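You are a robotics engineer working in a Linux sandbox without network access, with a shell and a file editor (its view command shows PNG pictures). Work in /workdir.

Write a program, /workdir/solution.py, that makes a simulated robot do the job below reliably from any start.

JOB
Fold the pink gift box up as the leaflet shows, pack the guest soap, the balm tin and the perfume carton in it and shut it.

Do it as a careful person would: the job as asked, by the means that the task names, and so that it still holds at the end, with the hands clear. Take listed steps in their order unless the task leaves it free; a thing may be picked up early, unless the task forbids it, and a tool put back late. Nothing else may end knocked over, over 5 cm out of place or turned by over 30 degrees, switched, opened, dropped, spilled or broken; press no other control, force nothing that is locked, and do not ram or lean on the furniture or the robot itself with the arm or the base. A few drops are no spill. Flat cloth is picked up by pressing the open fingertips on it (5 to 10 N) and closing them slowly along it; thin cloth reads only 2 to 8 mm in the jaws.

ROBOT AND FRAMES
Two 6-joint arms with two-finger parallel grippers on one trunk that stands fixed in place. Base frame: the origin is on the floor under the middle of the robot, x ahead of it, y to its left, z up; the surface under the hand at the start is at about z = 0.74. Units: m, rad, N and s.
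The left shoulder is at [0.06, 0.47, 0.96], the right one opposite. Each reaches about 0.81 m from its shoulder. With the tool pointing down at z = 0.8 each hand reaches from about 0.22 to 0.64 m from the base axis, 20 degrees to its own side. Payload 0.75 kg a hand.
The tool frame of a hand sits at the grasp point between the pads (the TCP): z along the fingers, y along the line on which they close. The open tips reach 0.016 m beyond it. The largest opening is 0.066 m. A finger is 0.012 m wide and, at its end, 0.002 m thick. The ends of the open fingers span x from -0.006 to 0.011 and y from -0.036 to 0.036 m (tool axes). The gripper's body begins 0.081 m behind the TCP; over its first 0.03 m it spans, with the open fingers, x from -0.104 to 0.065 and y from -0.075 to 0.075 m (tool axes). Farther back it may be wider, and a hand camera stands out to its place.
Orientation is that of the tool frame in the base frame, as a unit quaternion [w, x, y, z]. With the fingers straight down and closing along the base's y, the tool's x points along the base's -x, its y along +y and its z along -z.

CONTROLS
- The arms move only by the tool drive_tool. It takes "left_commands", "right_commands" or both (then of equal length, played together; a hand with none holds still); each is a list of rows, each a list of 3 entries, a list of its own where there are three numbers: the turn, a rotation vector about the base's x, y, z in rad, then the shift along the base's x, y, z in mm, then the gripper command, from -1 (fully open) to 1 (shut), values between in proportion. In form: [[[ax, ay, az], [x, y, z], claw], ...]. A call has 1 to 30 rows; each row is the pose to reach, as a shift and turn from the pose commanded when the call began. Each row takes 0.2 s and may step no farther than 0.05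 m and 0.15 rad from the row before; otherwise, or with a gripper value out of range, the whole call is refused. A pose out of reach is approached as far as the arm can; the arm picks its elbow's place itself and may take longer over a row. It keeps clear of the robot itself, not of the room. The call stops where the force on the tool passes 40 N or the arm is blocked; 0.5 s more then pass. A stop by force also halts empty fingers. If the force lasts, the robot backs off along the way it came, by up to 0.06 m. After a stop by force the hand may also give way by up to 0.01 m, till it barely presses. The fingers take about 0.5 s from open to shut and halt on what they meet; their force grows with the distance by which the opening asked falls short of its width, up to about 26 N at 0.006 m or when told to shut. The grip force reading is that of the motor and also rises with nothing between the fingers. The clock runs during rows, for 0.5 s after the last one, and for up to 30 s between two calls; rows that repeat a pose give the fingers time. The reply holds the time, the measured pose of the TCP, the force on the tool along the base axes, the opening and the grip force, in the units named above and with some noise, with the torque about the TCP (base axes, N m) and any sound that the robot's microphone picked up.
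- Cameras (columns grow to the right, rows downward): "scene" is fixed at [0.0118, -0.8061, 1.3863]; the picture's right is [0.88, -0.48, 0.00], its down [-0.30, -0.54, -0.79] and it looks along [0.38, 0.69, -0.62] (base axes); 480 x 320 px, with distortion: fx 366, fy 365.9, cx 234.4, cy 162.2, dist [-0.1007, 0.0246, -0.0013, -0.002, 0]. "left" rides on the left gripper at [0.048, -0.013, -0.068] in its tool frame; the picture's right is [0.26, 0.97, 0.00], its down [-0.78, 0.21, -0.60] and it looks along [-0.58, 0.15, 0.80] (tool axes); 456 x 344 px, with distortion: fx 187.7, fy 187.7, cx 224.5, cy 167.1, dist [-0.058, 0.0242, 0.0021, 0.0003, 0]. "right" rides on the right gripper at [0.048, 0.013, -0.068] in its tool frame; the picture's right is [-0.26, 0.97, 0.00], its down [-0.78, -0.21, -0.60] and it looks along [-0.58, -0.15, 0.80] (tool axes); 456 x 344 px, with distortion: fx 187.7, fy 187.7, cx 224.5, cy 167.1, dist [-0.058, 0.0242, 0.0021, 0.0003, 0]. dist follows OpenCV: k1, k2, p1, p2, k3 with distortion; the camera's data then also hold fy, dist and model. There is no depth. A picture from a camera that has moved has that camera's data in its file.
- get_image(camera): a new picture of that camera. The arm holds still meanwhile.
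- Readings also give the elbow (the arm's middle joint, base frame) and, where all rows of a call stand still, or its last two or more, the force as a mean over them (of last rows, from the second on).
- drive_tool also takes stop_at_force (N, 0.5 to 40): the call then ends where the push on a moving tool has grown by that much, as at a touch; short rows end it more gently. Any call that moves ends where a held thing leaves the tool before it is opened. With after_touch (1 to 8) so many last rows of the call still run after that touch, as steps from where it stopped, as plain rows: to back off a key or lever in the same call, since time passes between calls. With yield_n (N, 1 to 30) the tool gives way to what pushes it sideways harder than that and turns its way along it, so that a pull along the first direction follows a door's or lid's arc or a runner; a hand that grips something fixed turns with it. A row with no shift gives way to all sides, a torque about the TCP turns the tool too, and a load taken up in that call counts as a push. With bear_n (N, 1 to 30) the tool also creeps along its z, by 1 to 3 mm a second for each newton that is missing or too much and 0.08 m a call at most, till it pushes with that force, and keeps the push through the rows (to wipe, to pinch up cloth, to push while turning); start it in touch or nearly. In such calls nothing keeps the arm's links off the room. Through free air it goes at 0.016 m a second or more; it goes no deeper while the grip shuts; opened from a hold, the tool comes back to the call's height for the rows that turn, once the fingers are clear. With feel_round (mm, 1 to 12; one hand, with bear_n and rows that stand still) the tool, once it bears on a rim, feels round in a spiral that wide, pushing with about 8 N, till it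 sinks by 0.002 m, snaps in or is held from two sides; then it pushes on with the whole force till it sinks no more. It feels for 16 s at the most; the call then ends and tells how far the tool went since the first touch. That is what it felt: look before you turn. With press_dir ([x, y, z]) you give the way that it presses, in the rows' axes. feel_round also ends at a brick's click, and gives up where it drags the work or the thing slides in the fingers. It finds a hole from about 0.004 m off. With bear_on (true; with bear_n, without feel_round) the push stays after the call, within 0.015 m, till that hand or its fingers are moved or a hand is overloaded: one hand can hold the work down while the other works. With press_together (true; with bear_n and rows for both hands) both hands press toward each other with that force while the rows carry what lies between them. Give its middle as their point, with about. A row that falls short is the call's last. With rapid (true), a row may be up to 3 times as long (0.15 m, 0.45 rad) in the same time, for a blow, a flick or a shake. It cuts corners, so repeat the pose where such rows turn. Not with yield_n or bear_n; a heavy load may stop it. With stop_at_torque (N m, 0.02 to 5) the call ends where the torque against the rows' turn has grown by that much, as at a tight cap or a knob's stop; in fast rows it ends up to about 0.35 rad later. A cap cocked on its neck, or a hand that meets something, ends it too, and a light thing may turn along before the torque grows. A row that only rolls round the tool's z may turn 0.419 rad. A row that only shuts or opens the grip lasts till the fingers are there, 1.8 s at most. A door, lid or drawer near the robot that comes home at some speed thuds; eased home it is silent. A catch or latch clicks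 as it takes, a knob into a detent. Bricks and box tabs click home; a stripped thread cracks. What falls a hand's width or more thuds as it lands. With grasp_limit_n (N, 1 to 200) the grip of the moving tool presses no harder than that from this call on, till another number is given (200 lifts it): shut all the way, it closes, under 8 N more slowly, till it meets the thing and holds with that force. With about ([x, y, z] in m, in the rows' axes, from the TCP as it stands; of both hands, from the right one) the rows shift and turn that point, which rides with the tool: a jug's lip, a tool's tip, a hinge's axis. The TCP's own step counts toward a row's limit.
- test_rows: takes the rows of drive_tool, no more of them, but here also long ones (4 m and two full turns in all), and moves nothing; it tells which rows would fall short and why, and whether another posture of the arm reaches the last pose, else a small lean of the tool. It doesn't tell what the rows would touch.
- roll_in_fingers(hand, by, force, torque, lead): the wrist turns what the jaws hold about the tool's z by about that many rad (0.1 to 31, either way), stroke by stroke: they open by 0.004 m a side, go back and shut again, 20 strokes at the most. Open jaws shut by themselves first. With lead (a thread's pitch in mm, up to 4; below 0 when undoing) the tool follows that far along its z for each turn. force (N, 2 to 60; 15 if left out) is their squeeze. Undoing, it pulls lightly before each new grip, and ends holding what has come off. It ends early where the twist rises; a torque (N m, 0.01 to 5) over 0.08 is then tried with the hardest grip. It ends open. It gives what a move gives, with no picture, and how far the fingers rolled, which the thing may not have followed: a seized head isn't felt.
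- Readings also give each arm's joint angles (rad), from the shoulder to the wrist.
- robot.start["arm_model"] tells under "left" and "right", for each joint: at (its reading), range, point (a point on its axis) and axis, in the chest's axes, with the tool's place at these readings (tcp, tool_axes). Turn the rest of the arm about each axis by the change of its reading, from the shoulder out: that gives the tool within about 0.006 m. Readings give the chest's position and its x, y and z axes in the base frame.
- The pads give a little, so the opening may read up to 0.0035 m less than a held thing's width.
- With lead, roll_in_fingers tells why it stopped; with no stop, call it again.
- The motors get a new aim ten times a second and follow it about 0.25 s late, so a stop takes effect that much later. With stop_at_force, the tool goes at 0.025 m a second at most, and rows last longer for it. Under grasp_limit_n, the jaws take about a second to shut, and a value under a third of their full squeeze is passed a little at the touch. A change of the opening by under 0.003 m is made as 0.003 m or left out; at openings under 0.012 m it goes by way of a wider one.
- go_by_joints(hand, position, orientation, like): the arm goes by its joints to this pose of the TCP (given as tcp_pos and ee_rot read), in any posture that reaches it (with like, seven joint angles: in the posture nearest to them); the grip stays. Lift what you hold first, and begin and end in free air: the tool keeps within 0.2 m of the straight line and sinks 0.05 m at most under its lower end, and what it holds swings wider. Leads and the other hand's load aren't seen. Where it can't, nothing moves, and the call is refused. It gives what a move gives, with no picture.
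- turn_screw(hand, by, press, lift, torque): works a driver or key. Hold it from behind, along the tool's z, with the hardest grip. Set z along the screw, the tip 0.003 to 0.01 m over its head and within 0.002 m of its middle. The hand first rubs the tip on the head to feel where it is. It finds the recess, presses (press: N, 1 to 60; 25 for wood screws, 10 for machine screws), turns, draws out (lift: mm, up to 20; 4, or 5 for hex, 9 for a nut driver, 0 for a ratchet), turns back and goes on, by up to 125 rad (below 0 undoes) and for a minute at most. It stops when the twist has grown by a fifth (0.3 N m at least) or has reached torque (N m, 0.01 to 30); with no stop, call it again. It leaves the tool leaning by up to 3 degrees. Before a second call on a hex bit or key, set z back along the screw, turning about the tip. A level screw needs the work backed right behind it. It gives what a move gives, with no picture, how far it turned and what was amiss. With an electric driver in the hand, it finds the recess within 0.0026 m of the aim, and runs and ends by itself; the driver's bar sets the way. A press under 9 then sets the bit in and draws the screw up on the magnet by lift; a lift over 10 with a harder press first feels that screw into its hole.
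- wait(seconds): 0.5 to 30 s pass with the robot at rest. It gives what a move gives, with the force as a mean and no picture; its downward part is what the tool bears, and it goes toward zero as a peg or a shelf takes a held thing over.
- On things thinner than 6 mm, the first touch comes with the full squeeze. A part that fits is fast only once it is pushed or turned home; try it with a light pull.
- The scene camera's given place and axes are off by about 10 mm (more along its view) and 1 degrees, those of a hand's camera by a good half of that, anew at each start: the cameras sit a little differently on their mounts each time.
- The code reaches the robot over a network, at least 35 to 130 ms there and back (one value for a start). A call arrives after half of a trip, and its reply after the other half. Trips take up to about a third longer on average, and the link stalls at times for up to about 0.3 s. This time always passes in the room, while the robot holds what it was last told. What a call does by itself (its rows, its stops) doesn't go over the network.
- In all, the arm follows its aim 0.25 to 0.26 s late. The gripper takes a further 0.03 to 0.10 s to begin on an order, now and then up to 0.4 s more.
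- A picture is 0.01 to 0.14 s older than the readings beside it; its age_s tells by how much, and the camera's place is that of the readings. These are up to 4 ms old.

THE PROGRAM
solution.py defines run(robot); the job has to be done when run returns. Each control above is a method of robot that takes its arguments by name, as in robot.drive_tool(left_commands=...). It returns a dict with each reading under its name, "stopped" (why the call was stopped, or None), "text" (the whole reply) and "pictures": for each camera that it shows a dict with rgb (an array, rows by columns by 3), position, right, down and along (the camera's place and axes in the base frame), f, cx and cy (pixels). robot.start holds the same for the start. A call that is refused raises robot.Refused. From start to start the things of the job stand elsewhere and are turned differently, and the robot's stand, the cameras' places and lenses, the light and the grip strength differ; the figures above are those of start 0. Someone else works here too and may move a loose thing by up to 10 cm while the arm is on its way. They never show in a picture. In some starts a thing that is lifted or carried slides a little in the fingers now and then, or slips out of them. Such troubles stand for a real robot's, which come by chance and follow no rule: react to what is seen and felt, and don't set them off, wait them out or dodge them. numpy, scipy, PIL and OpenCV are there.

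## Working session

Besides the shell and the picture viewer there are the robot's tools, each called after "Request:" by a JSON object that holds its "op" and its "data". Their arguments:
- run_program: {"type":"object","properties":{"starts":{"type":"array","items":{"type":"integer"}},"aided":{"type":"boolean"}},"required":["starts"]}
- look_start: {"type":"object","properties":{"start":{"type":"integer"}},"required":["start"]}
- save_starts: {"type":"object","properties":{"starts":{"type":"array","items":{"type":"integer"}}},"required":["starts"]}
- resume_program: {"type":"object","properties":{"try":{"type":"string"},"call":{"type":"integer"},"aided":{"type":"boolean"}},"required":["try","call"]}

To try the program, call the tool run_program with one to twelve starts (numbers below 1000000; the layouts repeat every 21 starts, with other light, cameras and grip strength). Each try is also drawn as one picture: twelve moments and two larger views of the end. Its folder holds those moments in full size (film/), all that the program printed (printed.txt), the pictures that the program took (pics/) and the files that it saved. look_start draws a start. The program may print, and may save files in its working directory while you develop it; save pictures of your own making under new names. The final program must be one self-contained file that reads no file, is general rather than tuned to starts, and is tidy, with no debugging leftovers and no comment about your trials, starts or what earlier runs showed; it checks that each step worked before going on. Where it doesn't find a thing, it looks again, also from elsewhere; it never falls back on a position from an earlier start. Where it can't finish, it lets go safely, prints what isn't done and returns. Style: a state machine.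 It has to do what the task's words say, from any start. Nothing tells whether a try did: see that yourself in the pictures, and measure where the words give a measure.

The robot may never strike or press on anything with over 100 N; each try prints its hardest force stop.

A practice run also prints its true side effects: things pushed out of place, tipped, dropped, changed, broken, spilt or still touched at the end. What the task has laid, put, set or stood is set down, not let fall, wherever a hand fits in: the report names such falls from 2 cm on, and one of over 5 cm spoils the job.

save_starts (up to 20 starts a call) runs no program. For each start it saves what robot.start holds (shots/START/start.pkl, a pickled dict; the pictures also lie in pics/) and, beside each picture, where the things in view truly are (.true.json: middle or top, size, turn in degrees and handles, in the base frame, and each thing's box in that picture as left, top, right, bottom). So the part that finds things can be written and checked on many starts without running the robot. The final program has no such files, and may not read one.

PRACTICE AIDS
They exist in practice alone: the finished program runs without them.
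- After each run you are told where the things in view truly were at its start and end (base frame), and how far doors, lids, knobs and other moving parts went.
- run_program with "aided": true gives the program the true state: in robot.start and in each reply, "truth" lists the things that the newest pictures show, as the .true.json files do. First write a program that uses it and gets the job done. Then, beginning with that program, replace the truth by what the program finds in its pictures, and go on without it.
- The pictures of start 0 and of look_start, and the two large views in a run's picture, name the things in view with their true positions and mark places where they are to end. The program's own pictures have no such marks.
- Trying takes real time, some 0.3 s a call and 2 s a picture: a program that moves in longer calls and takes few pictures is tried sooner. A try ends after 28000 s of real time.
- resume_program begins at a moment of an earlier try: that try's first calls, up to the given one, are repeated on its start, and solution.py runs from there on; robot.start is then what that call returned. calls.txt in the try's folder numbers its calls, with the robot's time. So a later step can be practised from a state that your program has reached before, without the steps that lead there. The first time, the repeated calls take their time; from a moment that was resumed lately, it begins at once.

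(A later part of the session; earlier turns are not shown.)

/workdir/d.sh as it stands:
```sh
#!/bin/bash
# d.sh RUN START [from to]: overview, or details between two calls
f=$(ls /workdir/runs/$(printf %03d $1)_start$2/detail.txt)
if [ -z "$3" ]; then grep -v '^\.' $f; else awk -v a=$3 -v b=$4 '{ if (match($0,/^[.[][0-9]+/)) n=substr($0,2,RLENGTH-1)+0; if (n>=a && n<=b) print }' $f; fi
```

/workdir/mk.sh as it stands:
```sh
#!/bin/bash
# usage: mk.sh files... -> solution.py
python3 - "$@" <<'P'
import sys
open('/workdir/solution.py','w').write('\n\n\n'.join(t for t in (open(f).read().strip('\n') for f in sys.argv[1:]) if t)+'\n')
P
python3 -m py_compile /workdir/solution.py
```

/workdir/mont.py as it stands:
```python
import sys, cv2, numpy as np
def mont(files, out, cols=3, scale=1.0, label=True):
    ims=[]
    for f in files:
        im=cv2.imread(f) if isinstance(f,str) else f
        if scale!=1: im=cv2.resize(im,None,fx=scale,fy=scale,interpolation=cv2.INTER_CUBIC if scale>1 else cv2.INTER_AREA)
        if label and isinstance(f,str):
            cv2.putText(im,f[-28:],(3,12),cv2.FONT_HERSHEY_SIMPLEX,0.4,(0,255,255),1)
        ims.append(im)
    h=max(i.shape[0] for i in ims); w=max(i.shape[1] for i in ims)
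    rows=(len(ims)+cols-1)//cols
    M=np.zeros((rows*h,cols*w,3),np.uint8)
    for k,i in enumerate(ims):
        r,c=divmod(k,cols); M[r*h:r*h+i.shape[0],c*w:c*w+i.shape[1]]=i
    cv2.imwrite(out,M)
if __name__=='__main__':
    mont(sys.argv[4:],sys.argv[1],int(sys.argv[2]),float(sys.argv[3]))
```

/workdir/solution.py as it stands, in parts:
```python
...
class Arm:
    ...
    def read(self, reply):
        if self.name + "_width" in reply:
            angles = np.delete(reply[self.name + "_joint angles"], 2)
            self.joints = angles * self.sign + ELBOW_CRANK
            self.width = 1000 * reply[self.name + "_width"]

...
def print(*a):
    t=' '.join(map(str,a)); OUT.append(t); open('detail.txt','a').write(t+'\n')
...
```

```bash
cd /workdir && ls src; wc -l src/*; cat src/50_job.py
```

```text
00_head.py
10_arm.py
20_model.py
30_vision.py
40_plan.py
45_poses.py
47_stages.py
50_job.py
   115 src/00_head.py
   238 src/10_arm.py
   134 src/20_model.py
   420 src/30_vision.py
    59 src/40_plan.py
   206 src/45_poses.py
   193 src/47_stages.py
   863 src/50_job.py
  2228 total
# ---------------------------------------------------------------- the job

# Viewpoints (distance, tilt, spin, lean, ahead) from which the arms are calibrated.
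HIGH_VIEWS = ((520, 50, 0, 10, 0), (520, 5, -80, 0, 20), (380, 20, -45, 0, 0),
              (330, 15, 0, 10, 0), (400, 35, 50, 10, 0))
LOW_VIEWS = ((290, 38, 0, 0, 0), (250, 55, 0, 5, 0), (230, 30, 45, 5, 0), (220, 8, 80, 0, 0),
             (220, 5, 0, 0, 0), (270, -15, -70, 0, 15), (220, 10, -90, 0, 0), (240, 30, -60, 0, 0))
# Spots (ahead, to the hand's own side) that are looked at when a gift is missing.
SEARCH_SPOTS = (380, 330), (380, 170), (450, 450), (520, 250)

ENDS = 1, -1
SIDES, FRONT_EARS, BACK_EARS = ([(name, end) for end in ENDS]
                                for name in ("side", "front ear", "back ear"))
FRONT = ["front", "top", "inner"]
LOCKED = dict(zip(SIDES + FRONT_EARS + FRONT, (89, 89, 90, 90, 89, 84, 95)))

FIRST_STATES = "sides", "hook", "tuck", "back", "wings", "flap"     # of the six stages
NEED_ROOM = "ears", "hook", "front", "tuck", "wings", "flap", "back", "shut"
HARD_GRIP, EDGE_GRIP = 200, 9
LIGHT_GRIPS = 6, 7.5, 9, 9      # one after the other, while the jaws' own friction stalls them
PRESS = 22      # a fingertip's push that keeps the box from sliding


class Job:
    """The state machine: each state is a method that does one step and names the next state.

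    survey -> clear -> drag -> sharpen -> sides -> ears
    -> advance -> clear -> turn -> hook -> front
    -> advance -> clear -> turn -> tuck
    -> advance -> clear -> turn -> back
    -> advance -> clear -> turn -> wings
    -> advance -> clear -> turn -> flap -> pack -> shut -> done

    A state names itself again until it has seen or felt that its step worked.
    Trouble leads to recover, and from there back to the state that had it.
    """

    def __init__(self, robot):
        self.rig = Rig(robot)
        self.right, self.left = self.arms = self.rig.arms
        self.room, self.box, self.stages = Room(), None, []
        self.gifts, self.packed, self.sightings = {}, set(), []
        self.unsure = []        # the creases that the present step may change
        self.dip = {arm: CARD for arm in self.arms}     # how low a tip has to go to meet an edge
        self.ground = {arm: 0.0 for arm in self.arms}   # the height at which it feels the table
        self.state, self.troubled = "survey", None
        self.tries, self.alarms = Counter(), Counter()

    def run(self):
        try:
            while self.state != "done":
                self.state = self.step()
            print("The box is folded, packed and shut.")
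        except Exception as reason:     # whatever it is, the hands have to let go
            print(f"Gave up: {reason}. Not done: {', '.join(self.undone())}.")
        self.let_go()

    def undone(self):
        folded = self.box is not None and self.walls_stand() and self.box["flap"] >= 48
        return (["folding the box"] * (not folded)
                + ["packing the " + gift.name for gift in GIFTS if gift not in self.packed]
                + ["shutting the lid"])

    def step(self):
        """Run the present state; a box that has slid out of the hands' room is first put back."""
        if self.state != "recover":
            self.troubled, self.unsure = self.state, []
        try:
            if self.state in NEED_ROOM and not self.has_room(8, 16):
                return "turn"
            return getattr(self, self.state)()
        except Trouble as trouble:
            print(f"Trouble at '{self.state}': {trouble}")
            return "recover"

    def recover(self):
        """Take the hands away, look at the box afresh and try the step again."""
        self.attempt("getting out of trouble", 25)
        self.let_go()
        if self.troubled != "survey":
            self.look(*self.unsure)
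        return self.troubled

    def attempt(self, what, limit):
        """Count a try at something, and give up when there were too many."""
        self.tries[what] += 1
        if self.tries[what] > limit:
            raise GiveUp(f"{limit} tries failed at {what}")

    # ---- moving

    def other(self, arm):
        return self.left if arm is self.right else self.right

    def hand_at(self, end):
        return self.right if facing(self.right, self.box.place[2]) == end else self.left

    def go(self, arm, *way, **options):
        """Move a hand through poses in the world; the other one, if it is idle, makes way."""
        other = self.other(arm)
        balls = np.array([hand_balls(pose) for pose in way])[:, :, None] - hand_balls(other.goal())
        gap = (norm(balls, axis=-1) - HAND_BALLS[:, 3] - HAND_BALLS[:, 3:]).min()
        if gap < 40 and other.goal().p[2] > 130:
            self.rest(other)
        self.rig.move({arm: way}, **options)

    def work(self, arm, *way, **options):
        """Move a hand through poses in the box frame."""
        self.go(arm, *self.on_box(arm, way), **options)

    def work_both(self, *ways, step):
        self.rig.move({arm: self.on_box(arm, way) for arm, way in zip(self.arms, ways)}, step)

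    def on_box(self, arm, way):
        return [pose.at(self.box.place).raised(self.ground[arm]) for pose in way]

    def shortfall(self, arm):
        """How far a hand is from where it was told to be, in the box frame."""
        return (arm.goal().p - arm.pose().p) @ Rz(self.box.place[2])

    def resting(self, arm):
        return viewpoint(arm, V(380, -330 * arm.side, 0), 420, 10, lean=10)

    def rising(self, arm, height=100):
        pose = arm.goal()
        return [pose, pose.raised(max(height - pose.p[2], 0))]

    def rest(self, *arms):
        self.rig.move({arm: self.rising(arm) + [self.resting(arm)] for arm in arms})

    def let_go(self):
        """Release what is pinched, back the fingers out the way they point and rest the arms."""
        for arm in sorted(self.arms, key=lambda arm: norm(arm.row.force)):
            pose = arm.pose().opened(min(arm.width + 12, FULL_OPEN) * (arm.width > 1))
            ways = [pose.shifted(-70 * pose.R[:, 2]).raised(10), pose.raised(70)]
            if pose.p[2] < 130:
                with suppress(Trouble):
                    away = max(ways, key=lambda way: min(self.room.margin(arm, way), 10))
                    self.rig.move({arm: [pose, pose, pose, away]}, 12)
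        for arm in self.arms:
            with suppress(Trouble):
                self.rest(arm)
            with suppress(Trouble):
                self.rig.jump(arm, self.resting(arm))

    def hover(self, arm, pose):
        """Go to a pose over the box and see from there that the box hasn't moved."""
        self.work(arm, pose, pose, grasp_limit_n=HARD_GRIP)
        self.check_box(arm)

    def pin(self, arm, pose, force):
        """Hold the card down with the fingertips."""
        self.hover(arm, pose.raised(70))
        self.work(arm, pose, pose.pushing(z=-force), step=12)

    def check_pinch(self, arm, what):
        if not 1 < arm.width < 5:
            raise Trouble(f"the {what} isn't in the fingers")

    # ---- looking

    def check_box(self, arm):
        """See that the box hasn't moved; each alarm in a state makes the test more lenient."""
        limit = 0.05 + 0.03 * self.alarms[self.state]
        if misfit([self.rig.picture(arm)], self.box, self.room.leaflet) > limit:
            self.alarms[self.state] += 1
            raise Trouble("the box isn't where it was")

    def look(self, *unsure, at=(0, 20, 10)):
        """Measure the box from both hands; if the fit is poor, again from farther off."""
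        for search, distance, tilt in ((False, 300, 38), (True, 420, 40), (True, 480, 30)):
            target = placed(V(at), self.box.place)[0]
            self.rig.move({arm: self.rising(arm) + [self.outlook(arm, target, distance, tilt)]
                           for arm in self.arms})
            if self.measure([panel.name for panel in PANELS[1:]] if search else unsure, search):
                return
        raise Trouble("the box doesn't look as it should")

    def outlook(self, arm, target, distance, tilt):
        """A viewpoint on the target at which the hand has room."""
        poses = [viewpoint(arm, target, distance, tilt, lean=lean) for lean in (8, 0, 20, -10, 30)]
        return max(poses, key=lambda pose: min(self.room.margin(arm, pose), 30))

    def pictures(self):
        return [self.rig.picture(arm) for arm in self.arms]

    def measure(self, unsure, search=False):
        """Fit the box to new pictures; tell if it fits."""
        views = self.pictures()
        box = measure_box(views, self.box, unsure, search)
        good = misfit(views, box, self.room.leaflet) < 0.04
        if good:
            self.box = box
        return good

    def tour(self, arm, viewpoints, margin):
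        """Pictures of the blank from those viewpoints at which the hand has room."""
        views = []
        for numbers in viewpoints:
            pose = viewpoint(arm, placed(V((0, 25, 0)), self.box.place)[0], *numbers)
            if self.room.margin(arm, pose) > margin:
                self.go(arm, pose, pose)
                views.append(self.rig.picture(arm))
        self.rest(arm)
        return views

    def calibrate(self, views):
        """Calibrate the arms on these and the earlier views of the blank."""
        turn, origin = Rz(self.box.place[2]), self.box.place * V(1, 1, 0)
        group = [(view, (view.eye - origin) @ turn, turn.T @ view.axes)
                 for view in views if locate_camera(view, self.box)]
        if any(sum(view.arm is arm for view, _, _ in group) < 2 for arm in self.arms):
            raise Trouble("the flat box isn't seen well enough")
        self.box, miss = fit_arms(self.arms, self.sightings + [group])
        if miss > 2.5:
            raise Trouble("the pictures of the flat box disagree")
        self.sightings.append(group)

    def find_gifts(self, missing, views=()):
        """Find the gifts in the views at hand, and in new ones from more and more places."""
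        for spot in (None, *SEARCH_SPOTS):
            if spot:
                targets = {arm: V(*spot, 0) * V(1, -arm.side, 1) for arm in self.arms}
                self.rig.move({arm: self.rising(arm, 160) + [self.outlook(arm, target, 420, 10)]
                               for arm, target in targets.items()})
                views = [*views, *self.pictures()]
            likeness = 0.35 if spot == SEARCH_SPOTS[-1] else 0.58
            found = {gift: find_gift(views, gift, self.room, self.others(gift), likeness)
                     for gift in missing}
            self.gifts.update({gift: place for gift, place in found.items() if place is not None})
            missing = [gift for gift in missing if found[gift] is None]
            if not missing:
                return
        raise Trouble(f"the {missing[0].name} is nowhere to be seen")

    def spot_gift(self, arm, gift):
        """Measure a gift under the hand; tell if it is there."""
        place = find_gift([self.rig.picture(arm)], gift, self.room, self.others(gift))
        if place is not None:
            self.gifts[gift] = place
        return place is not None

    # ---- handling the gifts

    def gift_hand(self, gift):
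        return self.right if gift is CARTON else self.left

    def others(self, gift):
        """The other gifts, as far as they have been found, as solids."""
        return [placed(gift_corners(g), place) for g, place in self.gifts.items() if g is not gift]

    def things_round(self, gift):
        """Points on the edges of the box and of the other gifts."""
        return np.vstack([self.box.edges()[0], *self.others(gift)])

    def holds(self, arm, gift):
        return abs(arm.width - gift.width) < 5

    def check_gift(self, arm, gift):
        if not self.holds(arm, gift):
            raise Trouble(f"the {gift.name} isn't in the fingers")

    def tin_blocks_soap(self):
        return finger_room(placed(gift_corners(TIN), self.gifts[TIN]), SOAP, self.gifts[SOAP]) < 12

    def pick(self, arm, gift, goal=None):
        """Take a light hold of a gift where it is seen to lie; gives the grip and its frame."""
        for height in (70, 70, 95, 120):
            if gift is SOAP and self.tin_blocks_soap():
                self.put_aside(arm, TIN, *self.pick(arm, TIN))
            grip, place = choose_grip(self.room, self.things_round(gift), arm, gift,
                                      self.gifts[gift], goal)
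            self.go(arm, *[grip.at(place).raised(height).opened(FULL_OPEN)] * 2)
            if not self.spot_gift(arm, gift):
                self.find_gifts([gift])
                continue
            shift = wrap(self.gifts[gift] - place, V(1e4, 1e4, 180)) * V(1, 1, gift is not TIN)
            if norm(shift) < 15:
                break
        else:
            raise Trouble(f"the {gift.name} isn't where it was seen")
        pose = grip.at(place + shift)
        self.go(arm, pose.raised(25).opened(FULL_OPEN), pose.opened(gift.width + 18), step=15)
        for limit in LIGHT_GRIPS:
            if arm.width > gift.width + 1:
                self.go(arm, pose, pose, pose, grasp_limit_n=limit)
        self.check_gift(arm, gift)
        return grip, place + shift

    def carry_height(self, gift, start, goal):
        """How high a gift must be lifted for it and the hand to clear what is on the way."""
        things = self.things_round(gift)
        aside = cKDTree(np.linspace(start[:2], goal[:2], 40)).query(things[:, :2])[0]
        headroom = np.interp(aside, (55, 60, 130, 131), (0, 50, 50, 500))
        return 14 + np.max(things[:, 2] - headroom, initial=0)

    def put(self, arm, gift, grip, start, goal, floor=0):
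        """Carry a gift to a goal and set it down; in trouble, take it back."""
        lifted = grip.raised(self.carry_height(gift, start, goal))
        try:
            self.go(arm, lifted.at(start), lifted.at(goal), carrying=True, step=20)
            self.check_gift(arm, gift)
            if floor:
                self.check_box(arm)
        except Trouble:
            if self.holds(arm, gift):
                self.go(arm, *self.rising(arm, lifted.p[2]), lifted.at(start))
                self.set_down(arm, grip.at(start), 16)
            raise
        self.gifts[gift] = goal
        self.set_down(arm, grip.at(goal).raised(floor), 7 if floor else 16)

    def set_down(self, arm, pose, play):
        """Lower a gift, open the jaws by play and lift the hand off it."""
        self.go(arm, pose.raised(6), pose, pose, carrying=True, step=12)
        pose = pose.opened(arm.width + play)
        self.go(arm, pose, pose, pose)
        self.go(arm, pose.raised(50), *[pose.raised(70).opened(FULL_OPEN)] * 3,
< truncated lines 336-578 >
..., end, way, a) for a in np.linspace(angle, 104, 4)])
        free = ear_grip(arm, end, way, 104).opened(36)
        self.work(arm, free, free, free, free.raised(60))

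    # ---- second stage: the front wall

    def hook(self):
        """Crease the top of the front wall beforehand, so that it will hook over the ears."""
        right, left = self.arms
        if self.box["top"] + self.box["inner"] > 62:
            return "front"
        self.attempt("creasing the top of the front wall", 6)
        self.unsure = ["top", "front"]
        if self.box["top"] + self.box["inner"] < 12:
            self.prise(right, TOP_LEAF)
        self.pin(left, TOP_LEAF.pin(left), 20)
        self.slip_under(right, TOP_LEAF)
        self.swing(right, TOP_LEAF, 50)
        narrow = TOP_LEAF._replace(width=0)
        self.slip_under(right, narrow)
        self.swing(right, narrow, 155, radius=0.52, extra=3, last_tilt=42)
        self.box["top"] = 74
        self.look("top", "front", at=TOP_LEAF.sight())
        return "hook"

    def walls_stand(self):
        return min(self.box[name] for name in SIDES + ["front"]) > 78

    def front(self):
        """Roll the front wall over the ears and lock it; a click tells that it is locked."""
        if self.walls_stand() and self.rig.clicks:
            self.box.update(LOCKED)
            return "advance"
        self.attempt("locking the front wall", 5)
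        self.unsure, self.rig.clicks = FRONT + SIDES, 0
        if self.walls_stand():
            self.hover(self.right, front_grip(self.right).opened(50).raised(50))
            self.work(self.right, front_grip(self.right).opened(50))
        else:
            if self.box["front"] < 8:
                self.lift_front()
            self.roll()
        self.lock()
        self.box.update(LOCKED)
        self.look(*self.unsure)
        return "front"

    def lift_front(self):
        """Give the front wall a first bend by lifting it by the inner wall."""
        right, left = self.arms
        self.pin(left, touch(left, (25, 36, 4), -90, 44), 18)
        self.work(right, nip(right, 0, 30, 70), nip(right, 0, 30), step=20)
        self.work(right, *[nip(right, 0)] * 4, *[nip(right, a, force=3) for a in (10, 20, 30, 38)],
                  step=10)
        self.work(right, nip(right, 14), *[nip(right, 14, 30)] * 3, nip(right, 14, 30, 60), step=20)
        self.box["front"] = 12
        self.look("front", at=(0, -30, 10))

    def roll(self):
        """Stand the front wall up and hook its top over one ear, then over the other."""
        right, left = self.arms
        self.reach_over_side(1)
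        self.work(right, before_front(right, -150, 45), before_front(right, -135, 10))
        self.work(right, before_front(right, -115, 2), before_front(right, -100, 2),
                  before_front(right, -88, 3).pushing(y=2), front_push(right, 22, 3),
                  front_push(right, 40, 4), front_push(right, 55, 4.5), step=8)
        self.draw_side(1)
        self.work(right, front_push(right, 60, 4.5), front_push(right, 75, 5),
                  front_push(right, 88, 6.5), step=8)
        self.work(right, *[front_roll(right, -22, 30, 10, 20).pushing(y=5.5)] * 2, step=5)
        self.work(right, *[front_roll(right, -22, 30, 0, 20).pushing(y=4, z=-12)] * 2, step=5)
        self.release_side(1)
        self.reach_over_side(-1)
        self.work(right, *[front_roll(right, -22, 30, 8, 20).pushing(y=5.5)] * 2, step=5)
        self.draw_side(-1)
        self.work(right, front_roll(right, -12, 30).pushing(y=4, z=-3),
                  front_roll(right, 5, 28).pushing(y=1, z=-10), step=5)
        self.release_side(-1)
        self.rest(left)
        for dip, height in ((22, 24), (40, 21), (60, 20), (75, 18)):
            self.work(right, *[front_roll(right, dip, height).pushing(z=-12)] * 2, step=4)

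    def reach_over_side(self, end):
        """Set the left hand astride a side wall, with its inner tip pinning the floor."""
        self.work(self.left, brace(end, FULL_OPEN, 75))
        self.work(self.left, brace(end, FULL_OPEN), brace(end, FULL_OPEN, force=PRESS), step=12)

    def draw_side(self, end):
        """Close the left jaws until the side wall stands upright."""
        # Drawing the left wall drags the tip toward the shoulder, which adds to its push.
        forces = np.linspace(PRESS, PRESS - 7 * (end < 0), 9)
        widths = np.r_[np.linspace(FULL_OPEN, 39, 8), 39]
        self.work(self.left, *[brace(end, width, force=f) for width, f in zip(widths, forces)])

    def release_side(self, end):
        way = (39, 4), (44, 7), (52, 8), (60, 8), (60, 75)
        self.work(self.left, *[brace(end, width, height) for width, height in way], step=20)

    def lock(self):
        """Pinch the inner wall against the front wall until its tabs snap into their slots."""
        right = self.right
        pinch = touch(right, (0, -50, 13), 90, 0)
        low, high = pinch.raised(-6.5), pinch.raised(4)
        self.work(right, *[pinch] * 5, step=20)
        for _ in range(4):
            if right.width < DOUBLE_WALL:
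                break
            self.work(right, *[pinch.opened(26)] * 3, *[low.opened(26).pushing(z=-5)] * 2)
            self.work(right, *[low] * 4)
        closed = right.width < DOUBLE_WALL
        self.work(right, *[pinch.raised(-1).pushing(z=-6)] * 2)
        self.work(right, *[pinch.opened(60)] * 4, high.opened(60), step=20)
        if closed and not self.rig.clicks:
            # Eased jaws that slide down the wall draw the tabs along.
            self.work(right, high.opened(26), *[high] * 4)
            self.work(right, *[high] * 4, grasp_limit_n=7)
            self.work(right, *[pinch.pushing(z=-12)] * 3, step=3)
            self.work(right, *[pinch.opened(60)] * 4)
        self.work(right, pinch.opened(60).raised(77), step=20, grasp_limit_n=HARD_GRIP)

    # ---- third stage: the back ears

    def tuck(self):
        """Crease the back ears fully against the side walls, so that they clear the back wall."""
        for end in ENDS:
            if self.box["back ear", end] < 86:
                self.attempt("creasing the back ears", 6)
                flat = self.squeeze_ear(self.hand_at(end), end)
                self.look()
                self.box["back ear", end] = 90 if flat else 80
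                return "tuck"
        return "advance"

    def squeeze_ear(self, arm, end):
        """Close the jaws over a corner; tell if they felt the ear lie flat on the side wall."""
        angles = np.linspace(74, 172, 9)
        wide, shut = ear_squeeze(arm, end, 74, 18), ear_squeeze(arm, end, 172).opened(0)
        self.pin(self.other(arm), floor_pin(self.other(arm), end), 14)
        self.work(arm, wide.raised(45), grasp_limit_n=HARD_GRIP)
        self.work(arm, wide, *[ear_squeeze(arm, end, a, -2) for a in angles], shut, shut, step=15)
        flat = 4 < arm.width < 11
        self.work(arm, *[ear_squeeze(arm, end, a, 12) for a in angles[:0:-1]],
                  ear_squeeze(arm, end, 90, 12).raised(45))
        return flat

    # ---- fourth stage: the back wall

    def back(self):
        """Fold the back wall up, then open the lid so wide that it can be pressed on the table."""
        right, left = self.arms
        if 8 < self.box["back"] + self.box["lid"] < 25:
            return "advance"
        self.attempt("folding the back wall", 5)
        self.unsure = ["back", "lid"]
        grip = front_grip(right)
        self.hover(right, grip.opened(34).raised(50))
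        self.work(right, grip.opened(34), *[grip] * 4, step=20)
        if self.box["back"] + self.box["lid"] < 16:
            self.raise_back()
        self.work(right, grip.pushing(z=-10))
        way = [lid_pull(left, back) for back in np.linspace(60, 9, 6)]
        self.work(left, way[0].raised(80))
        self.work(left, *way, *way[::-1], step=10)
        self.work(right, grip, *[grip.opened(34)] * 3, grip.opened(34).raised(50))
        self.box.update({"back": 19, "lid": 0})
        self.look("back", "lid", at=(0, 50, 40))
        return "back"

    def raise_back(self):
        """Tip the held box to get a finger under the lid, and push until the back wall stands."""
        right, left = self.arms
        grip = front_grip(right)
        self.work(right, front_grip(right, 8), front_grip(right, 16), step=5)
        self.work(left, behind_lid(left, 285, 120), behind_lid(left, 265, 50),
                  behind_lid(left, 245, 12), behind_lid(left, 200, 14), step=20)
        self.work(right, front_grip(right, 8), grip, grip.pushing(z=-10), step=5)
        way = [lid_push(left, back, lid, out, force=1.5) for back, lid, out in (
            (15, 8, 100), (30, 8, 85), (45, 8, 65), (60, 8, 55), (80, 10, 50), (90, 22, 50))]
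        self.work(left, *way, way[-1], step=12)
        self.work(left, *[pose.pushing() for pose in way[:0:-1]],
                  behind_lid(left, 255, 70), behind_lid(left, 245, 165), step=20)

    # ---- fifth stage: the lid's wings

    def wings(self):
        """Crease the lid's wings so far that they spring back to upright."""
        for end in ENDS:
            if self.box["wing", end] < 80:
                self.fold_on_lid(self.hand_at(end), wing_leaf(end, self.stages[0].lean), 178)
                return "wings"
        return "advance"

    def fold_on_lid(self, arm, leaf, angle):
        """Crease a wing or the flap, while the other hand rocks the lid down onto the table."""
        self.attempt("folding the " + spoken(leaf.name), 6)
        self.unsure = [leaf.name, "back"]
        other, slope = self.other(arm), self.box["back"] + self.box["lid"]
        arc = [leaf.pin(other, a, 7) for a in np.linspace(slope + 10, 12, 4)]
        self.hover(other, leaf.over_slope(other))
        self.work(other, *arc, step=8)
        self.slip_under(arm, leaf, height=7, force=0)
        self.work(other, leaf.pin(other), leaf.pin(other).pushing(z=-18), step=4)
        self.swing(arm, leaf, angle, extra=2)
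        self.work(other, leaf.pin(other), *arc[::-1], step=4)
        self.work(other, leaf.over_slope(other))
        self.box[leaf.name] = sprung_back(angle)
        self.look(*self.unsure, at=leaf.sight())

    # ---- last stage: the lid's flap, the gifts and shutting

    def flap(self):
        """Crease the lid's flap only part way: its spring is what will hold the lid shut."""
        if self.box["flap"] < 48:
            self.fold_on_lid(self.left, FLAP_LEAF, 125)
            return "flap"
        return "pack"

    def pack(self):
        """Lay the next gift in its berth and see that it lies there."""
        gift = next((gift for gift in GIFTS if gift not in self.packed), None)
        if gift is None:
            return "shut"
        self.attempt("packing the " + gift.name, 7)
        arm = self.gift_hand(gift)
        self.rest(*self.arms)
        berth = placed(V(BERTH[gift]), self.box.place)[0] + self.box.place[2] * UP
        grip, place = self.pick(arm, gift, berth)
        if carry_room(self.room, arm, grip, berth) <= 10:
            self.put_aside(arm, gift, grip, place)
            return "pack"
        self.put(arm, gift, grip, place, berth, CARD)
        quality, place = fit_gift(self.rig.picture(arm), gift, berth)
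        if quality < 0.55 or norm((place - berth)[:2]) > 18:
            raise Trouble(f"the {gift.name} doesn't lie in its place in the box")
        self.go(arm, *self.rising(arm, 160))
        self.packed.add(gift)
        self.look(at=(0, 30, 40))
        return "pack"

    def shut(self):
        """Shut the lid, and see with the hands off it that it stays shut."""
        if self.box["back"] > 80 and self.box["back"] + self.box["lid"] > 172:
            return "done"
        self.attempt("shutting the lid", 6)
        self.unsure = ["back", "lid", "flap"]
        self.raise_lid()
        self.lower_lid()
        self.box.update({"back": 88, "lid": 92, "flap": 88})
        self.look("back", "lid", at=(0, 0, 30))
        return "shut"

    def raise_lid(self):
        """While the right hand holds the box, the left swings the lid half over and keeps it so."""
        right, left = self.arms
        back, lid = max(self.box["back"], 30), max(self.box["lid"], 5)
        self.hover(right, rim_hold(right, z=75))
        self.work(right, rim_hold(right), rim_hold(right).pushing(z=-16), step=10)
        self.work(left, behind_lid(left, 250, 150), behind_lid(left, 245, 50),
                  behind_lid(left, 225, 12), grasp_limit_n=HARD_GRIP)
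        self.work(left, behind_lid(left, 178, 13), lid_push(left, 15, lid, 75),
                  lid_push(left, back, lid, off=10), step=12)
        backs = np.linspace(back + 10, 90, 4)
        widths = np.interp(backs + lid, (25, 50, 65, 95), (0, 30, 46, 62))
        way = [lid_push(left, a, lid, width=width, force=1.4) for a, width in zip(backs, widths)]
        way += [lid_push(left, 90, a, width=62, force=2) for a in (max(lid, 25), 50)]
        self.work(left, *way, step=8)
        self.work(left, lid_push(left, 90, 51, width=62))
        self.work(right, rim_hold(right), rim_hold(right, -43, 52), rim_hold(right, -80, 53),
                  before_flap(right, -95, 80), step=10)
        self.work(right, viewpoint(right, V(0, -20, 40), 230, 55, lean=5))
        self.box.update({"back": 90, "lid": 51})
        self.measure(["back", "lid"])

    def lower_lid(self):
        """The left hand presses the lid down as the right guides the flap behind the front wall."""
        right, left = self.arms
        pose = left.pose()
        tip = pose.p + pose.R @ V(2.5, -pose.width / 2 - 1, TIP) - self.box.place * V(1, 1, 0)
        tip = tip @ Rz(self.box.place[2]) - V(0, WALL_Y, 42.5)

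        def hold(angle, forward=0, down=0):
            return straddle(left, angle, tip[0], norm(tip[1:])).pushing(y=-forward, z=-down)

        self.work(left, hold(64), hold(64), step=5)
        self.box.update({"back": 90, "lid": 64})
        self.measure(["back", "lid"])
        lid, flap = self.box["lid"] + self.box["back"] - 90, self.box["flap"]
        self.work(right, before_flap(right, -95, 80))
        self.work(right, flap_push(right, lid, flap, off=10), flap_push(right, lid, flap), step=5)
        self.work_both([flap_push(right, lid, a, 4) for a in (78, 92, 106)],
                       [hold(64, force) for force in (0, 0, 1, 2, 3)], step=4)
        self.work_both([flap_push(right, a, 106, 4) for a in np.linspace(lid, 77, 9)],
                       [hold(64 + (79 - lid) * t, 3, t) for t in np.linspace(0, 1, 9)], step=100)
        self.work_both([before_flap(right, -48, 47).pushing(y=3), before_flap(right, -56, 50),
                        before_flap(right, -70, 58)],
                       [hold(84, 3, 5), hold(84, 3, 5), hold(86, 1, 5), hold(88, 0, 5)], step=4)
        self.work(right, before_flap(right, -110, 80))
        self.work(left, hold(90, 0, 6), step=5)
        self.work(left, hold(90), hold(82), step=2)


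def run(robot):
    Job(robot).run()
```

```bash
cd /workdir && ls runs/086_start1110/pics | grep png | tail -12; python3 mont.py view/x.png 3 1.0 $(ls runs/086_start1110/pics/*.png | tail -10 | head -1) $(ls runs/086_start1110/pics/*.png | tail -7 | head -1) $(ls runs/086_start1088/pics/*.png | tail -7 | head -1); grep -n "def misfit" -A32 src/30_vision.py
```

```text
536_right.png
537_left.png
539_right.png
546_right.png
547_left.png
549_right.png
558_right.png
559_left.png
561_right.png
562_left.png
572_right.png
573_left.png
232:def misfit(views, box, leaflet=None):
233-    """The share of the model's pixels in which the views contradict it."""
234-    wrong = right = 0
235-    for view in views:
236-        mask = view.cover(box.polygons())
237-        pink = view.pink if leaflet is None else view.pink & ~view.cover([placed(LEAFLET, leaflet)])
238-        labels = cv2.connectedComponents(np.uint8(grown(pink, -1)))[1]
239-        card = np.isin(labels, labels[mask]) & (labels > 0)
240-        wrong += np.count_nonzero(grown(mask, -2) & view.table | card & ~grown(mask, 2))
241-        right += np.count_nonzero(mask & view.pink)
242-    return (wrong + 10) / (right + 10)
243-
244-
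245-def measure_box(views, box, unsure, search=False):
246-    """Fit the box to the views; of the creases, only the unsure ones may have changed much."""
247-    def score(values):
248-        polygons = Box(values).polygons()
249-        return sum(view.support(polygons, view.pink, view.table) for view in views)
250-
251-    def slide(values, shifts):
252-        def score_at(place):
253-            return score(np.r_[place, values[3:]])
254-
255-        place = max((values[:3] + shift for shift in shifts), key=score_at)
256-        return np.r_[climb(score_at, place, (12, 12, 4))[1], values[3:]]
257-
258-    far = product(range(-120, 121, 30), range(-120, 121, 30), range(-45, 46, 15))
259-    values = slide(box.values, far if search else [ZERO])
260-    spread = np.r_[30, 30, 10, np.full(len(PANELS) - 1, 2.0)]
261-    for index in (PANEL_INDEX[name] + 2 for name in unsure):
262-        tries = np.tile(values, (17, 1))
263-        tries[1:, index] = np.arange(0, 121, 8)
264-        values = max(tries, key=lambda v: score(v) - 2 * abs(v[index] - box.values[index]))
```

```bash
cd /workdir && ./d.sh 86 1053 103 125 | cut -c1-180; echo; ./d.sh 86 1002 426 446 | cut -c1-180; echo; ./d.sh 86 219 392 412 | cut -c1-180
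```

```text
.103 tour:1567 l[78. 40.3 93.7] e[0.7 -0.6 -0.2] w66.0 |
.105 tour:1567 l[105.6 74.6 83.1] e[-0.2 -1.6 2.2] w66.0 |
.107 rest:1494 l[338.8 145. 307.7] e[1.1 0.6 3.6] w66.0 |
  CAL [12, 14] 1.21 [ 2.3  2.  -0.5] [-0.5 -0.4  0.1  2.4 -0.6  2.8] [-0.1 -0.4  0.4  0.2 -0.6  1.1]
.108 look:1538 r[-91.7 98.4 172.7] e[-0. 0.8 0.4] w66.0 l[94.9 95. 173.6] e[0.3 0.4 0.7] w66.0 |
  LOOK err[ 2.4  2.1 -0.6] mis 0.000  |
[111] 190.8 sides
.111 hover:1513 l[114.4 -2.5 67.5] e[1.4 -0. 0.3] w51.0 |
.112 hovermis 0.000
.113 lever:1838 l[105.6 -2.8 4.1] e[-2. -0.3 2.9] w53.6 |
.114 lever:1840 l[106.4 -3.2 3.3] e[2.3 -0.7 1.9] w45.8 |
.115 lever:1847 l[96.9 0.2 7.4] e[-6.4 2.7 -4.8] w10.6 | @=(409,11,90)
.116 lever:1851 l[109.8 -2.9 23.2] e[1.6 -0.4 -2.6] w54.6 | @=(413,6,90)
Trouble at 'sides': the edge of the right side slipped off the finger
[117] 205.6 recover
.117 let_go:1504 l[105. -2.3 100.2] e[-0. 1. -2.9] w65.6 |
.118 rest:1494 r[-343.9 146.9 305.2] e[-1. 1.3 4.4] w66.0 |
.120 rest:1494 l[337.5 146.1 307.7] e[0.2 1.1 3.6] w65.6 |
.122 look:1538 r[-92.1 95.9 172.9] e[-0.2 -1.5 0.6] w66.0 l[95.3 95.1 172.7] e[0.8 0.3 -0.2] w65.6 |
  LOOK err[ 2.4  2.2 -0. ] mis 0.000 s+ -1/0 |
[125] 220.7 sides
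.125 hover:1513 l[113.6 -3. 67.7] e[0.6 -0.5 -0.3] w51.6 |

.427 pack:2160 l[-49.3 -0.4 140.6] e[-2.3 -0.2 -3.5] w65.6 |
.428 look:1538 r[-74. -62.3 203.4] e[-0.2 -0. 0.3] w65.8 l[-76. 124.2 204. ] e[1.3 0.5 1.7] w65.6 |
  LOOK err[-5.9  4.   1. ] mis 0.000 w+ 96/91 w- 95/91 |
[431] 903.8 pack
.431 rest:1494 r[-99. -322.6 307.7] e[-0. -2.2 4.4] w65.8 l[-108. 359.6 305.2] e[-0.8 0.6 3.5] w65.6 |
.432 pick:1638 l[191.1 422.1 78.3] e[-0.4 -0.4 0.6] w65.6 |
  GIFT balm tin [560.5 400.7  18.5] [-10.5   3.7   5.5]
.434 pick:1648 l[189.6 418.1 7.9] e[-0.7 -0.9 0.1] w61.6 |
.435 pick:1651 l[188.5 417.5 5.1] e[-1.8 -1.6 -2.6] w0.0 |
Trouble at 'pack': the balm tin isn't in the fingers
[436] 918.9 recover
.436 let_go:1504 l[171.9 422.7 82.5] e[0.7 0.9 -0.3] w0.0 |
.437 rest:1494 r[-99. -322.6 309.2] e[-0. -2.2 5.9] w65.8 |
.439 rest:1494 l[-107.6 359.3 304.8] e[-0.4 0.3 3.1] w66.0 |
.441 look:1538 r[-74.2 -73. 172.2] e[-1.2 -0. -1. ] w65.8 l[-77.7 112.5 172.8] e[0.4 -0.4 0.4] w66.0 |
  LOOK err[-6.   3.7  1.5] mis 0.000 w+ 96/91 w- 95/91 |
[444] 931.9 pack
.444 rest:1494 r[-101.5 -319.2 307.4] e[0.2 -0.1 4.1] w65.8 l[-105.4 361.5 304.1] e[-1.4 1.1 2.3] w66.0 |
.445 pick:1638 l[194.6 418.8 77.2] e[0.5 0.9 -0.5] w66.0 |
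  GIFT balm tin [608.7 344.7  11. ] [-8.3  4.7 -1. ]

.392 fold_on_lid:2129 r[1.1 108.8 31.4] e[-1.4 -1.3 -6.8] w0.0 | @=(380,-13,1) tilt=0
.393 fold_on_lid:2130 r[0.4 112.5 88. ] e[-2.1 1. -2.9] w0.0 |
.394 look:1538 r[-74.6 46.8 172. ] e[-1.5 -0.2 -1. ] w66.0 l[-73.9 236.2 174.3] e[0.4 0.7 1.9] w65.8 |
  LOOK err[-0.8 -1.6 -0.8] mis 0.000 back 24/22 flap 62/60 be+ 90/100 be- 90/100 w+ 97/91 w- 96/91 |
[397] 819.8 flap
[397] 819.8 pack
.397 rest:1494 r[-108.2 -324.1 307. ] e[-0.9 0.7 3.7] w66.0 l[-106.5 360.4 307.2] e[-1.5 2.1 3.6] w65.8 |
.398 pick:1638 l[124.2 333.4 78.6] e[2.1 -1.1 0.9] w65.8 |
  GIFT guest soap [498.  320.9 -90.2] [ 3.  -5.1 -0.2]
.400 pick:1648 l[122.2 336.3 5.1] e[-1.2 1.3 -2.7] w59.8 |
.401 pick:1651 l[122.3 336.5 4.8] e[-1.1 1.5 -3. ] w41.6 |
   STOP stopped in row 6 (left hand): the held thing left the tool; the commanded pose is now the measured one ['pack:2156', 'put:1666', 'go:1470', 'move:2296']
.404 put:1666 l[124. 334.6 112. ] e[0.6 -0.4 1.9] w0.0 |
Trouble at 'pack': stopped in row 6 (left hand): the held thing left the tool; the commanded pose is now the measured one
[405] 837.0 recover
.405 let_go:1504 l[105.2 334.3 192.5] e[-0.7 -0.5 2.8] w0.0 |
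.406 rest:1494 r[-107.7 -326.6 308. ] e[-0.4 -1.8 4.6] w66.0 |
.408 rest:1494 l[-106. 359.1 307.3] e[-1. 0.8 3.7] w66.0 |
.410 look:1538 r[-70.8 -73.4 172.9] e[3. -0.5 -0.2] w66.0 l[-73.3 113.2 174.6] e[0.2 -2.3 2.2] w66.0 |
  LOOK err[-2.3 -2.8 -0.8] mis 0.000 be+ 90/100 be- 90/100 w+ 97/91 w- 96/91 |
```

```bash
cd /workdir && python3 mont.py view/x.png 3 1.0 runs/086_start1110/pics/539_right.png runs/086_start1110/pics/549_right.png $(ls runs/086_start1088/pics/*.png | tail -7 | head -1)
```

```text
(no output)
```

View /workdir/view/x.png

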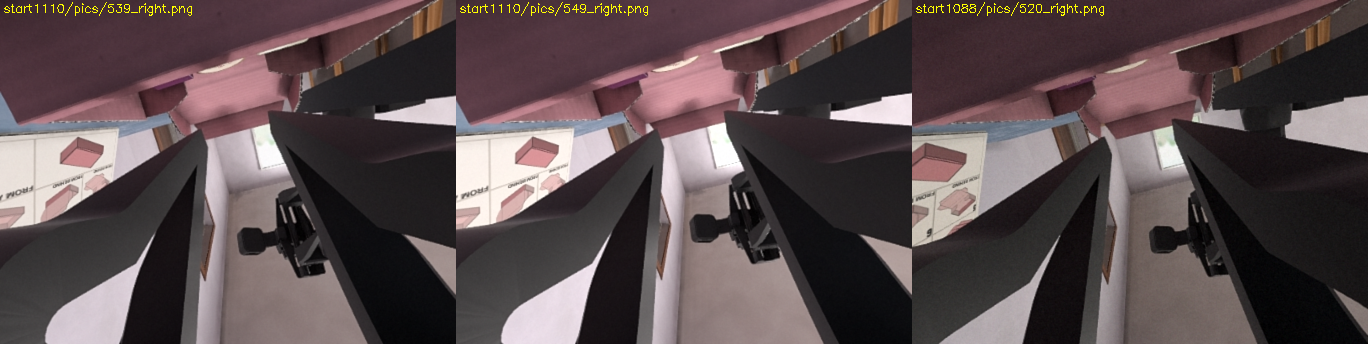

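```bash
cd /workdir && ./mk.sh src/*.py; cp solution.py sol_087.py; rm -rf src_087; cp -r src src_087; awk 'length>100' solution.py | wc -l; grep -nE "truth|aided|open\(|pickle|detail|start [0-9]|TODO|debug" solution.py; grep -n "print(" solution.py; python3 -m pyflakes solution.py 2>&1 | head; python3 -c "import ast;ast.parse(open('solution.py').read());print('ok')"; diff sol_085.py solution.py; wc -l solution.py; head -50 solution.py
```

```text
0
1418:            print("The box is folded, packed and shut.")
1420:            print(f"Gave up: {reason}. Not done: {', '.join(self.undone())}.")
1438:            print(f"Trouble at '{self.state}': {trouble}")
python3.13: No module named pyflakes
ok
467d466
< CARTON = Gift("perfume carton", 34, 78, 20)
469c468,469
< GIFTS = SOAP, CARTON, TIN
---
> CARTON = Gift("perfume carton", 34, 78, 20)
> GIFTS = SOAP, TIN, CARTON
1163c1163,1164
< BERTH = {SOAP: V(-47, 3, 0), TIN: V(3, 3, 50), CARTON: V(49, 3, 0)}
---
> # The tin lies toward the back, clear of the finger that sets the carton down.
> BERTH = {SOAP: V(-47, 3, 0), TIN: V(3, 23, 50), CARTON: V(49, 3, 0)}
2228 solution.py
"""Fold a flat gift box, pack three gifts in it and shut it, with two arms.

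Lengths are in mm, forces in N and angles in degrees, except joint angles (rad).
The world frame is the robot's base frame raised to the table top. The box frame has
its origin under the middle of the box's floor, x along the long side and y toward the lid.
"""
from collections import Counter, namedtuple
from contextlib import suppress
from itertools import product
from typing import NamedTuple

import cv2
import numpy as np
from numpy.linalg import norm
from scipy.ndimage import map_coordinates
from scipy.spatial import ConvexHull, cKDTree
from scipy.spatial.transform import Rotation


class Trouble(Exception):
    """A step went wrong; it can be tried again after a new look."""


class GiveUp(Exception):
    """The job can't be finished."""


# ---------------------------------------------------------------- geometry

def V(*values):
    return np.array(values, float)


ZERO, UP = V(0, 0, 0), V(0, 0, 1)
TABLE = V(0, 0, 740)


def cs(degrees):
    """Cosine and sine."""
    return np.cos(np.radians(degrees)), np.sin(np.radians(degrees))


def wrap(degrees, period=360):
    return (degrees + period / 2) % period - period / 2


def unit(v):
    return v / (norm(v, axis=-1, keepdims=True) + 1e-9)
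```

Request:
{"op": "run_program", "data": {"starts": [224,225,226,227,228,229,230,231,232,233,234,235]}}

```text
start 224: the program ran to its end; ended at 1047 s after 510 calls; force stops 0; side effects: none; picture: runs/087_start224/film.png
truly, at the start (base frame, m): pink gift box middle [0.419, -0.063, 0.741], turned 161.0 degrees; guest soap middle [0.231, 0.039, 0.749], turned -166.0 degrees; pink gift box inside top [0.419, -0.065, 0.743], turned 161.0 degrees; balm tin middle [0.286, 0.112, 0.749], turned -3.0 degrees; perfume carton middle [0.533, -0.25, 0.75], turned -52.0 degrees; pink gift box right front ear middle [0.344, 0.046, 0.741], turned to -0.0 degrees (shut 90.0, open 0.0); pink gift box right lid wing middle [0.279, -0.175, 0.741], turned to 0.0 degrees (shut 90.0, open 0.0); pink gift box right side middle [0.318, -0.028, 0.741], turned to 0.0 degrees (shut 90.0, open 0.0); pink gift box right back ear middle [0.294, -0.101, 0.741], turned to 0.0 degrees (shut 90.0, open 0.0); pink gift box lid middle [0.371, -0.205, 0.741], turned to 0.0 degrees (shut 90.0, open 0.0); pink gift box wall top middle [0.452, 0.032, 0.741], turned to -0.0 degrees (shut 90.0, open 0.0); pink gift box inner wall middle [0.46, 0.055, 0.741], turned to 0.0 degrees (shut 90.0, open 0.0); pink gift box front wall middle [0.445, 0.01, 0.741], turned to -0.0 degrees (shut 90.0, open 0.0); pink gift box back wall middle [0.394, -0.136, 0.741], turned to -0.0 degrees (shut 90.0, open 0.0); pink gift box lid flap middle [0.349, -0.268, 0.741], turned to 0.0 degrees (shut 90.0, open 0.0); pink gift box left lid wing middle [0.462, -0.238, 0.741], turned to 0.0 degrees (shut 90.0, open 0.0)
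truly, at the end (base frame, m): pink gift box inside top [0.383, -0.053, 0.743], turned 7.0 degrees; pink gift box wall top middle [0.39, -0.107, 0.782], turned to 95.0 degrees (shut 90.0, open 0.0); pink gift box front wall middle [0.391, -0.111, 0.762], turned to 89.3 degrees (shut 90.0, open 0.0); pink gift box inner wall middle [0.39, -0.104, 0.762], turned to 84.0 degrees (shut 90.0, open 0.0); pink gift box lid flap middle [0.389, -0.099, 0.761], turned to 83.6 degrees (shut 90.0, open 0.0); pink gift box left side middle [0.298, -0.066, 0.762], turned to 89.8 degrees (shut 90.0, open 0.0); pink gift box left lid wing middle [0.302, -0.06, 0.765], turned to 90.2 degrees (shut 90.0, open 0.0); pink gift box lid middle [0.383, -0.047, 0.78], turned to 95.8 degrees (shut 90.0, open 0.0)
truly, parts that move: pink gift box right front ear turns from 90 (shut) to 0 (open) degrees: -0 at the start, -5.6 to 146.9 on the way, 89.5 at the end; pink gift box right lid wing turns from 90 (shut) to 0 (open) degrees: 0 at the start, 0 to 172 on the way, 90.5 at the end; pink gift box right side turns from 90 (shut) to 0 (open) degrees: 0 at the start, 0 to 138.3 on the way, 89.8 at the end; pink gift box right back ear turns from 90 (shut) to 0 (open) degrees: 0 at the start, -5.6 to 172 on the way, 89.3 at the end; pink gift box lid turns from 90 (shut) to 0 (open) degrees: 0 at the start, -2 to 96 on the way, 95.8 at the end; pink gift box wall top turns from 90 (shut) to 0 (open) degrees: -0 at the start, -0 to 140.6 on the way, 95 at the end; pink gift box inner wall turns from 90 (shut) to 0 (open) degrees: 0 at the start, -1.3 to 108.1 on the way, 84 at the end; pink gift box front wall turns from 90 (shut) to 0 (open) degrees: -0 at the start, -0.1 to 90.5 on the way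, 89.3 at the end
The box is folded, packed and shut.

start 225: the program ran to its end; ended at 1009 s after 494 calls; force stops 0; side effects: none; picture: runs/087_start225/film.png
truly, at the start (base frame, m): pink gift box middle [0.321, 0.021, 0.741], turned -122.0 degrees; guest soap middle [0.553, 0.141, 0.749], turned 117.0 degrees; pink gift box inside top [0.323, 0.02, 0.743], turned -122.0 degrees; balm tin middle [0.454, 0.204, 0.749], turned -22.0 degrees; perfume carton middle [0.463, -0.25, 0.75], turned -110.0 degrees; pink gift box right back ear middle [0.33, -0.11, 0.741], turned to 0.0 degrees (shut 90.0, open 0.0); pink gift box right side middle [0.265, -0.07, 0.741], turned to 0.0 degrees (shut 90.0, open 0.0); pink gift box right lid wing middle [0.4, -0.141, 0.741], turned to 0.0 degrees (shut 90.0, open 0.0); pink gift box back wall middle [0.387, -0.019, 0.741], turned to -0.0 degrees (shut 90.0, open 0.0); pink gift box lid middle [0.448, -0.057, 0.741], turned to -0.0 degrees (shut 90.0, open 0.0); pink gift box right front ear middle [0.198, -0.028, 0.741], turned to -0.0 degrees (shut 90.0, open 0.0); pink gift box lid flap middle [0.506, -0.093, 0.741], turned to 0.0 degrees (shut 90.0, open 0.0); pink gift box left front ear middle [0.311, 0.154, 0.741], turned to -0.0 degrees (shut 90.0, open 0.0); pink gift box front wall middle [0.256, 0.062, 0.741], turned to -0.0 degrees (shut 90.0, open 0.0); pink gift box left side middle [0.378, 0.112, 0.741], turned to 0.0 degrees (shut 90.0, open 0.0); pink gift box wall top middle [0.235, 0.075, 0.741], turned to -0.0 degrees (shut 90.0, open 0.0)
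truly, at the end (base frame, m): pink gift box middle [0.365, -0.026, 0.742], turned -4.0 degrees; pink gift box inside top [0.365, -0.024, 0.743], turned -4.0 degrees; pink gift box wall top middle [0.362, -0.079, 0.782], turned to 95.0 degrees (shut 90.0, open 0.0); pink gift box front wall middle [0.362, -0.082, 0.762], turned to 89.3 degrees (shut 90.0, open 0.0); pink gift box inner wall middle [0.362, -0.075, 0.762], turned to 84.0 degrees (shut 90.0, open 0.0); pink gift box lid flap middle [0.362, -0.071, 0.76], turned to 83.6 degrees (shut 90.0, open 0.0); pink gift box lid middle [0.366, -0.019, 0.779], turned to 95.9 degrees (shut 90.0, open 0.0); pink gift box left side middle [0.279, -0.02, 0.762], turned to 90.2 degrees (shut 90.0, open 0.0); pink gift box back wall middle [0.369, 0.032, 0.762], turned to 87.7 degrees (shut 90.0, open 0.0); pink gift box left lid wing middle [0.284, -0.015, 0.764], turned to 91.9 degrees (shut 90.0, open 0.0)
truly, parts that move: pink gift box right back ear turns from 90 (shut) to 0 (open) degrees: 0 at the start, -5.5 to 172 on the way, 93.4 at the end; pink gift box right side turns from 90 (shut) to 0 (open) degrees: 0 at the start, 0 to 138.1 on the way, 90 at the end; pink gift box right lid wing turns from 90 (shut) to 0 (open) degrees: 0 at the start, 0 to 172 on the way, 91.1 at the end; pink gift box back wall turns from 90 (shut) to 0 (open) degrees: -0 at the start, -0.9 to 91.1 on the way, 87.7 at the end; pink gift box lid turns from 90 (shut) to 0 (open) degrees: -0 at the start, -1.9 to 95.9 on the way, 95.9 at the end; pink gift box right front ear turns from 90 (shut) to 0 (open) degrees: -0 at the start, -5.5 to 146.5 on the way, 89.5 at the end; pink gift box lid flap turns from 90 (shut) to 0 (open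) degrees: 0 at the start, 0 to 115.8 on the way, 83.6 at the end; pink gift box left front ear turns from 90 (shut) to 0 (open) degrees: -0 at the start, -5.1 to 142.5 on the way, 89.5 at the end
Trouble at 'clear': the guest soap isn't in the fingers
The box is folded, packed and shut.

start 226: the program ran to its end; ended at 997 s after 488 calls; force stops 0; side effects: none; picture: runs/087_start226/film.png
truly, at the start (base frame, m): pink gift box middle [0.46, 0.015, 0.741], turned 86.0 degrees; guest soap middle [0.478, 0.206, 0.749], turned 34.0 degrees; balm tin middle [0.574, 0.204, 0.749], turned 158.0 degrees; perfume carton middle [0.318, -0.183, 0.75], turned 90.0 degrees; pink gift box left back ear middle [0.376, -0.087, 0.741], turned to 0.0 degrees (shut 90.0, open 0.0); pink gift box left lid wing middle [0.302, -0.072, 0.741], turned to 0.0 degrees (shut 90.0, open 0.0); pink gift box left side middle [0.453, -0.092, 0.741], turned to 0.0 degrees (shut 90.0, open 0.0); pink gift box back wall middle [0.383, 0.02, 0.741], turned to -0.0 degrees (shut 90.0, open 0.0); pink gift box lid middle [0.311, 0.025, 0.741], turned to -0.0 degrees (shut 90.0, open 0.0); pink gift box lid flap middle [0.244, 0.029, 0.741], turned to -0.0 degrees (shut 90.0, open 0.0); pink gift box right lid wing middle [0.315, 0.122, 0.741], turned to 0.0 degrees (shut 90.0, open 0.0); pink gift box left front ear middle [0.531, -0.098, 0.741], turned to -0.0 degrees (shut 90.0, open 0.0); pink gift box right back ear middle [0.391, 0.126, 0.741], turned to 0.0 degrees (shut 90.0, open 0.0); pink gift box front wall middle [0.537, 0.009, 0.741], turned to -0.0 degrees (shut 90.0, open 0.0); pink gift box right side middle [0.467, 0.122, 0.741], turned to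 0.0 degrees (shut 90.0, open 0.0); pink gift box wall top middle [0.561, 0.008, 0.741], turned to -0.0 degrees (shut 90.0, open 0.0)
truly, at the end (base frame, m): pink gift box inside top [0.385, -0.034, 0.743], turned -1.0 degrees; pink gift box wall top middle [0.384, -0.089, 0.782], turned to 95.0 degrees (shut 90.0, open 0.0); pink gift box front wall middle [0.384, -0.093, 0.762], turned to 89.3 degrees (shut 90.0, open 0.0); pink gift box inner wall middle [0.384, -0.085, 0.762], turned to 84.0 degrees (shut 90.0, open 0.0); pink gift box left side middle [0.299, -0.034, 0.762], turned to 89.8 degrees (shut 90.0, open 0.0); pink gift box left lid wing middle [0.304, -0.029, 0.764], turned to 91.0 degrees (shut 90.0, open 0.0); pink gift box lid middle [0.385, -0.029, 0.779], turned to 96.4 degrees (shut 90.0, open 0.0)
truly, parts that move: pink gift box left back ear turns from 90 (shut) to 0 (open) degrees: 0 at the start, -5.7 to 172 on the way, 89.3 at the end; pink gift box left lid wing turns from 90 (shut) to 0 (open) degrees: 0 at the start, 0 to 172 on the way, 91 at the end; pink gift box left side turns from 90 (shut) to 0 (open) degrees: 0 at the start, 0 to 138.3 on the way, 89.8 at the end; pink gift box back wall turns from 90 (shut) to 0 (open) degrees: -0 at the start, -0.9 to 90.9 on the way, 87.2 at the end; pink gift box lid turns from 90 (shut) to 0 (open) degrees: -0 at the start, -1.9 to 96.4 on the way, 96.4 at the end; pink gift box lid flap turns from 90 (shut) to 0 (open) degrees: -0 at the start, -0 to 118.1 on the way, 82.9 at the end; pink gift box right lid wing turns from 90 (shut) to 0 (open) degrees: 0 at the start, 0 to 172 on the way, 90.3 at the end; pink gift box left front ear turns from 90 (shut) to 0 (open) degrees: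 -0 at the start, -5.8 to 140.3 on the way, 89.5 at the end
The box is folded, packed and shut.

start 227: the program ran to its end; ended at 1090 s after 516 calls; force stops 0; side effects: none; picture: runs/087_start227/film.png
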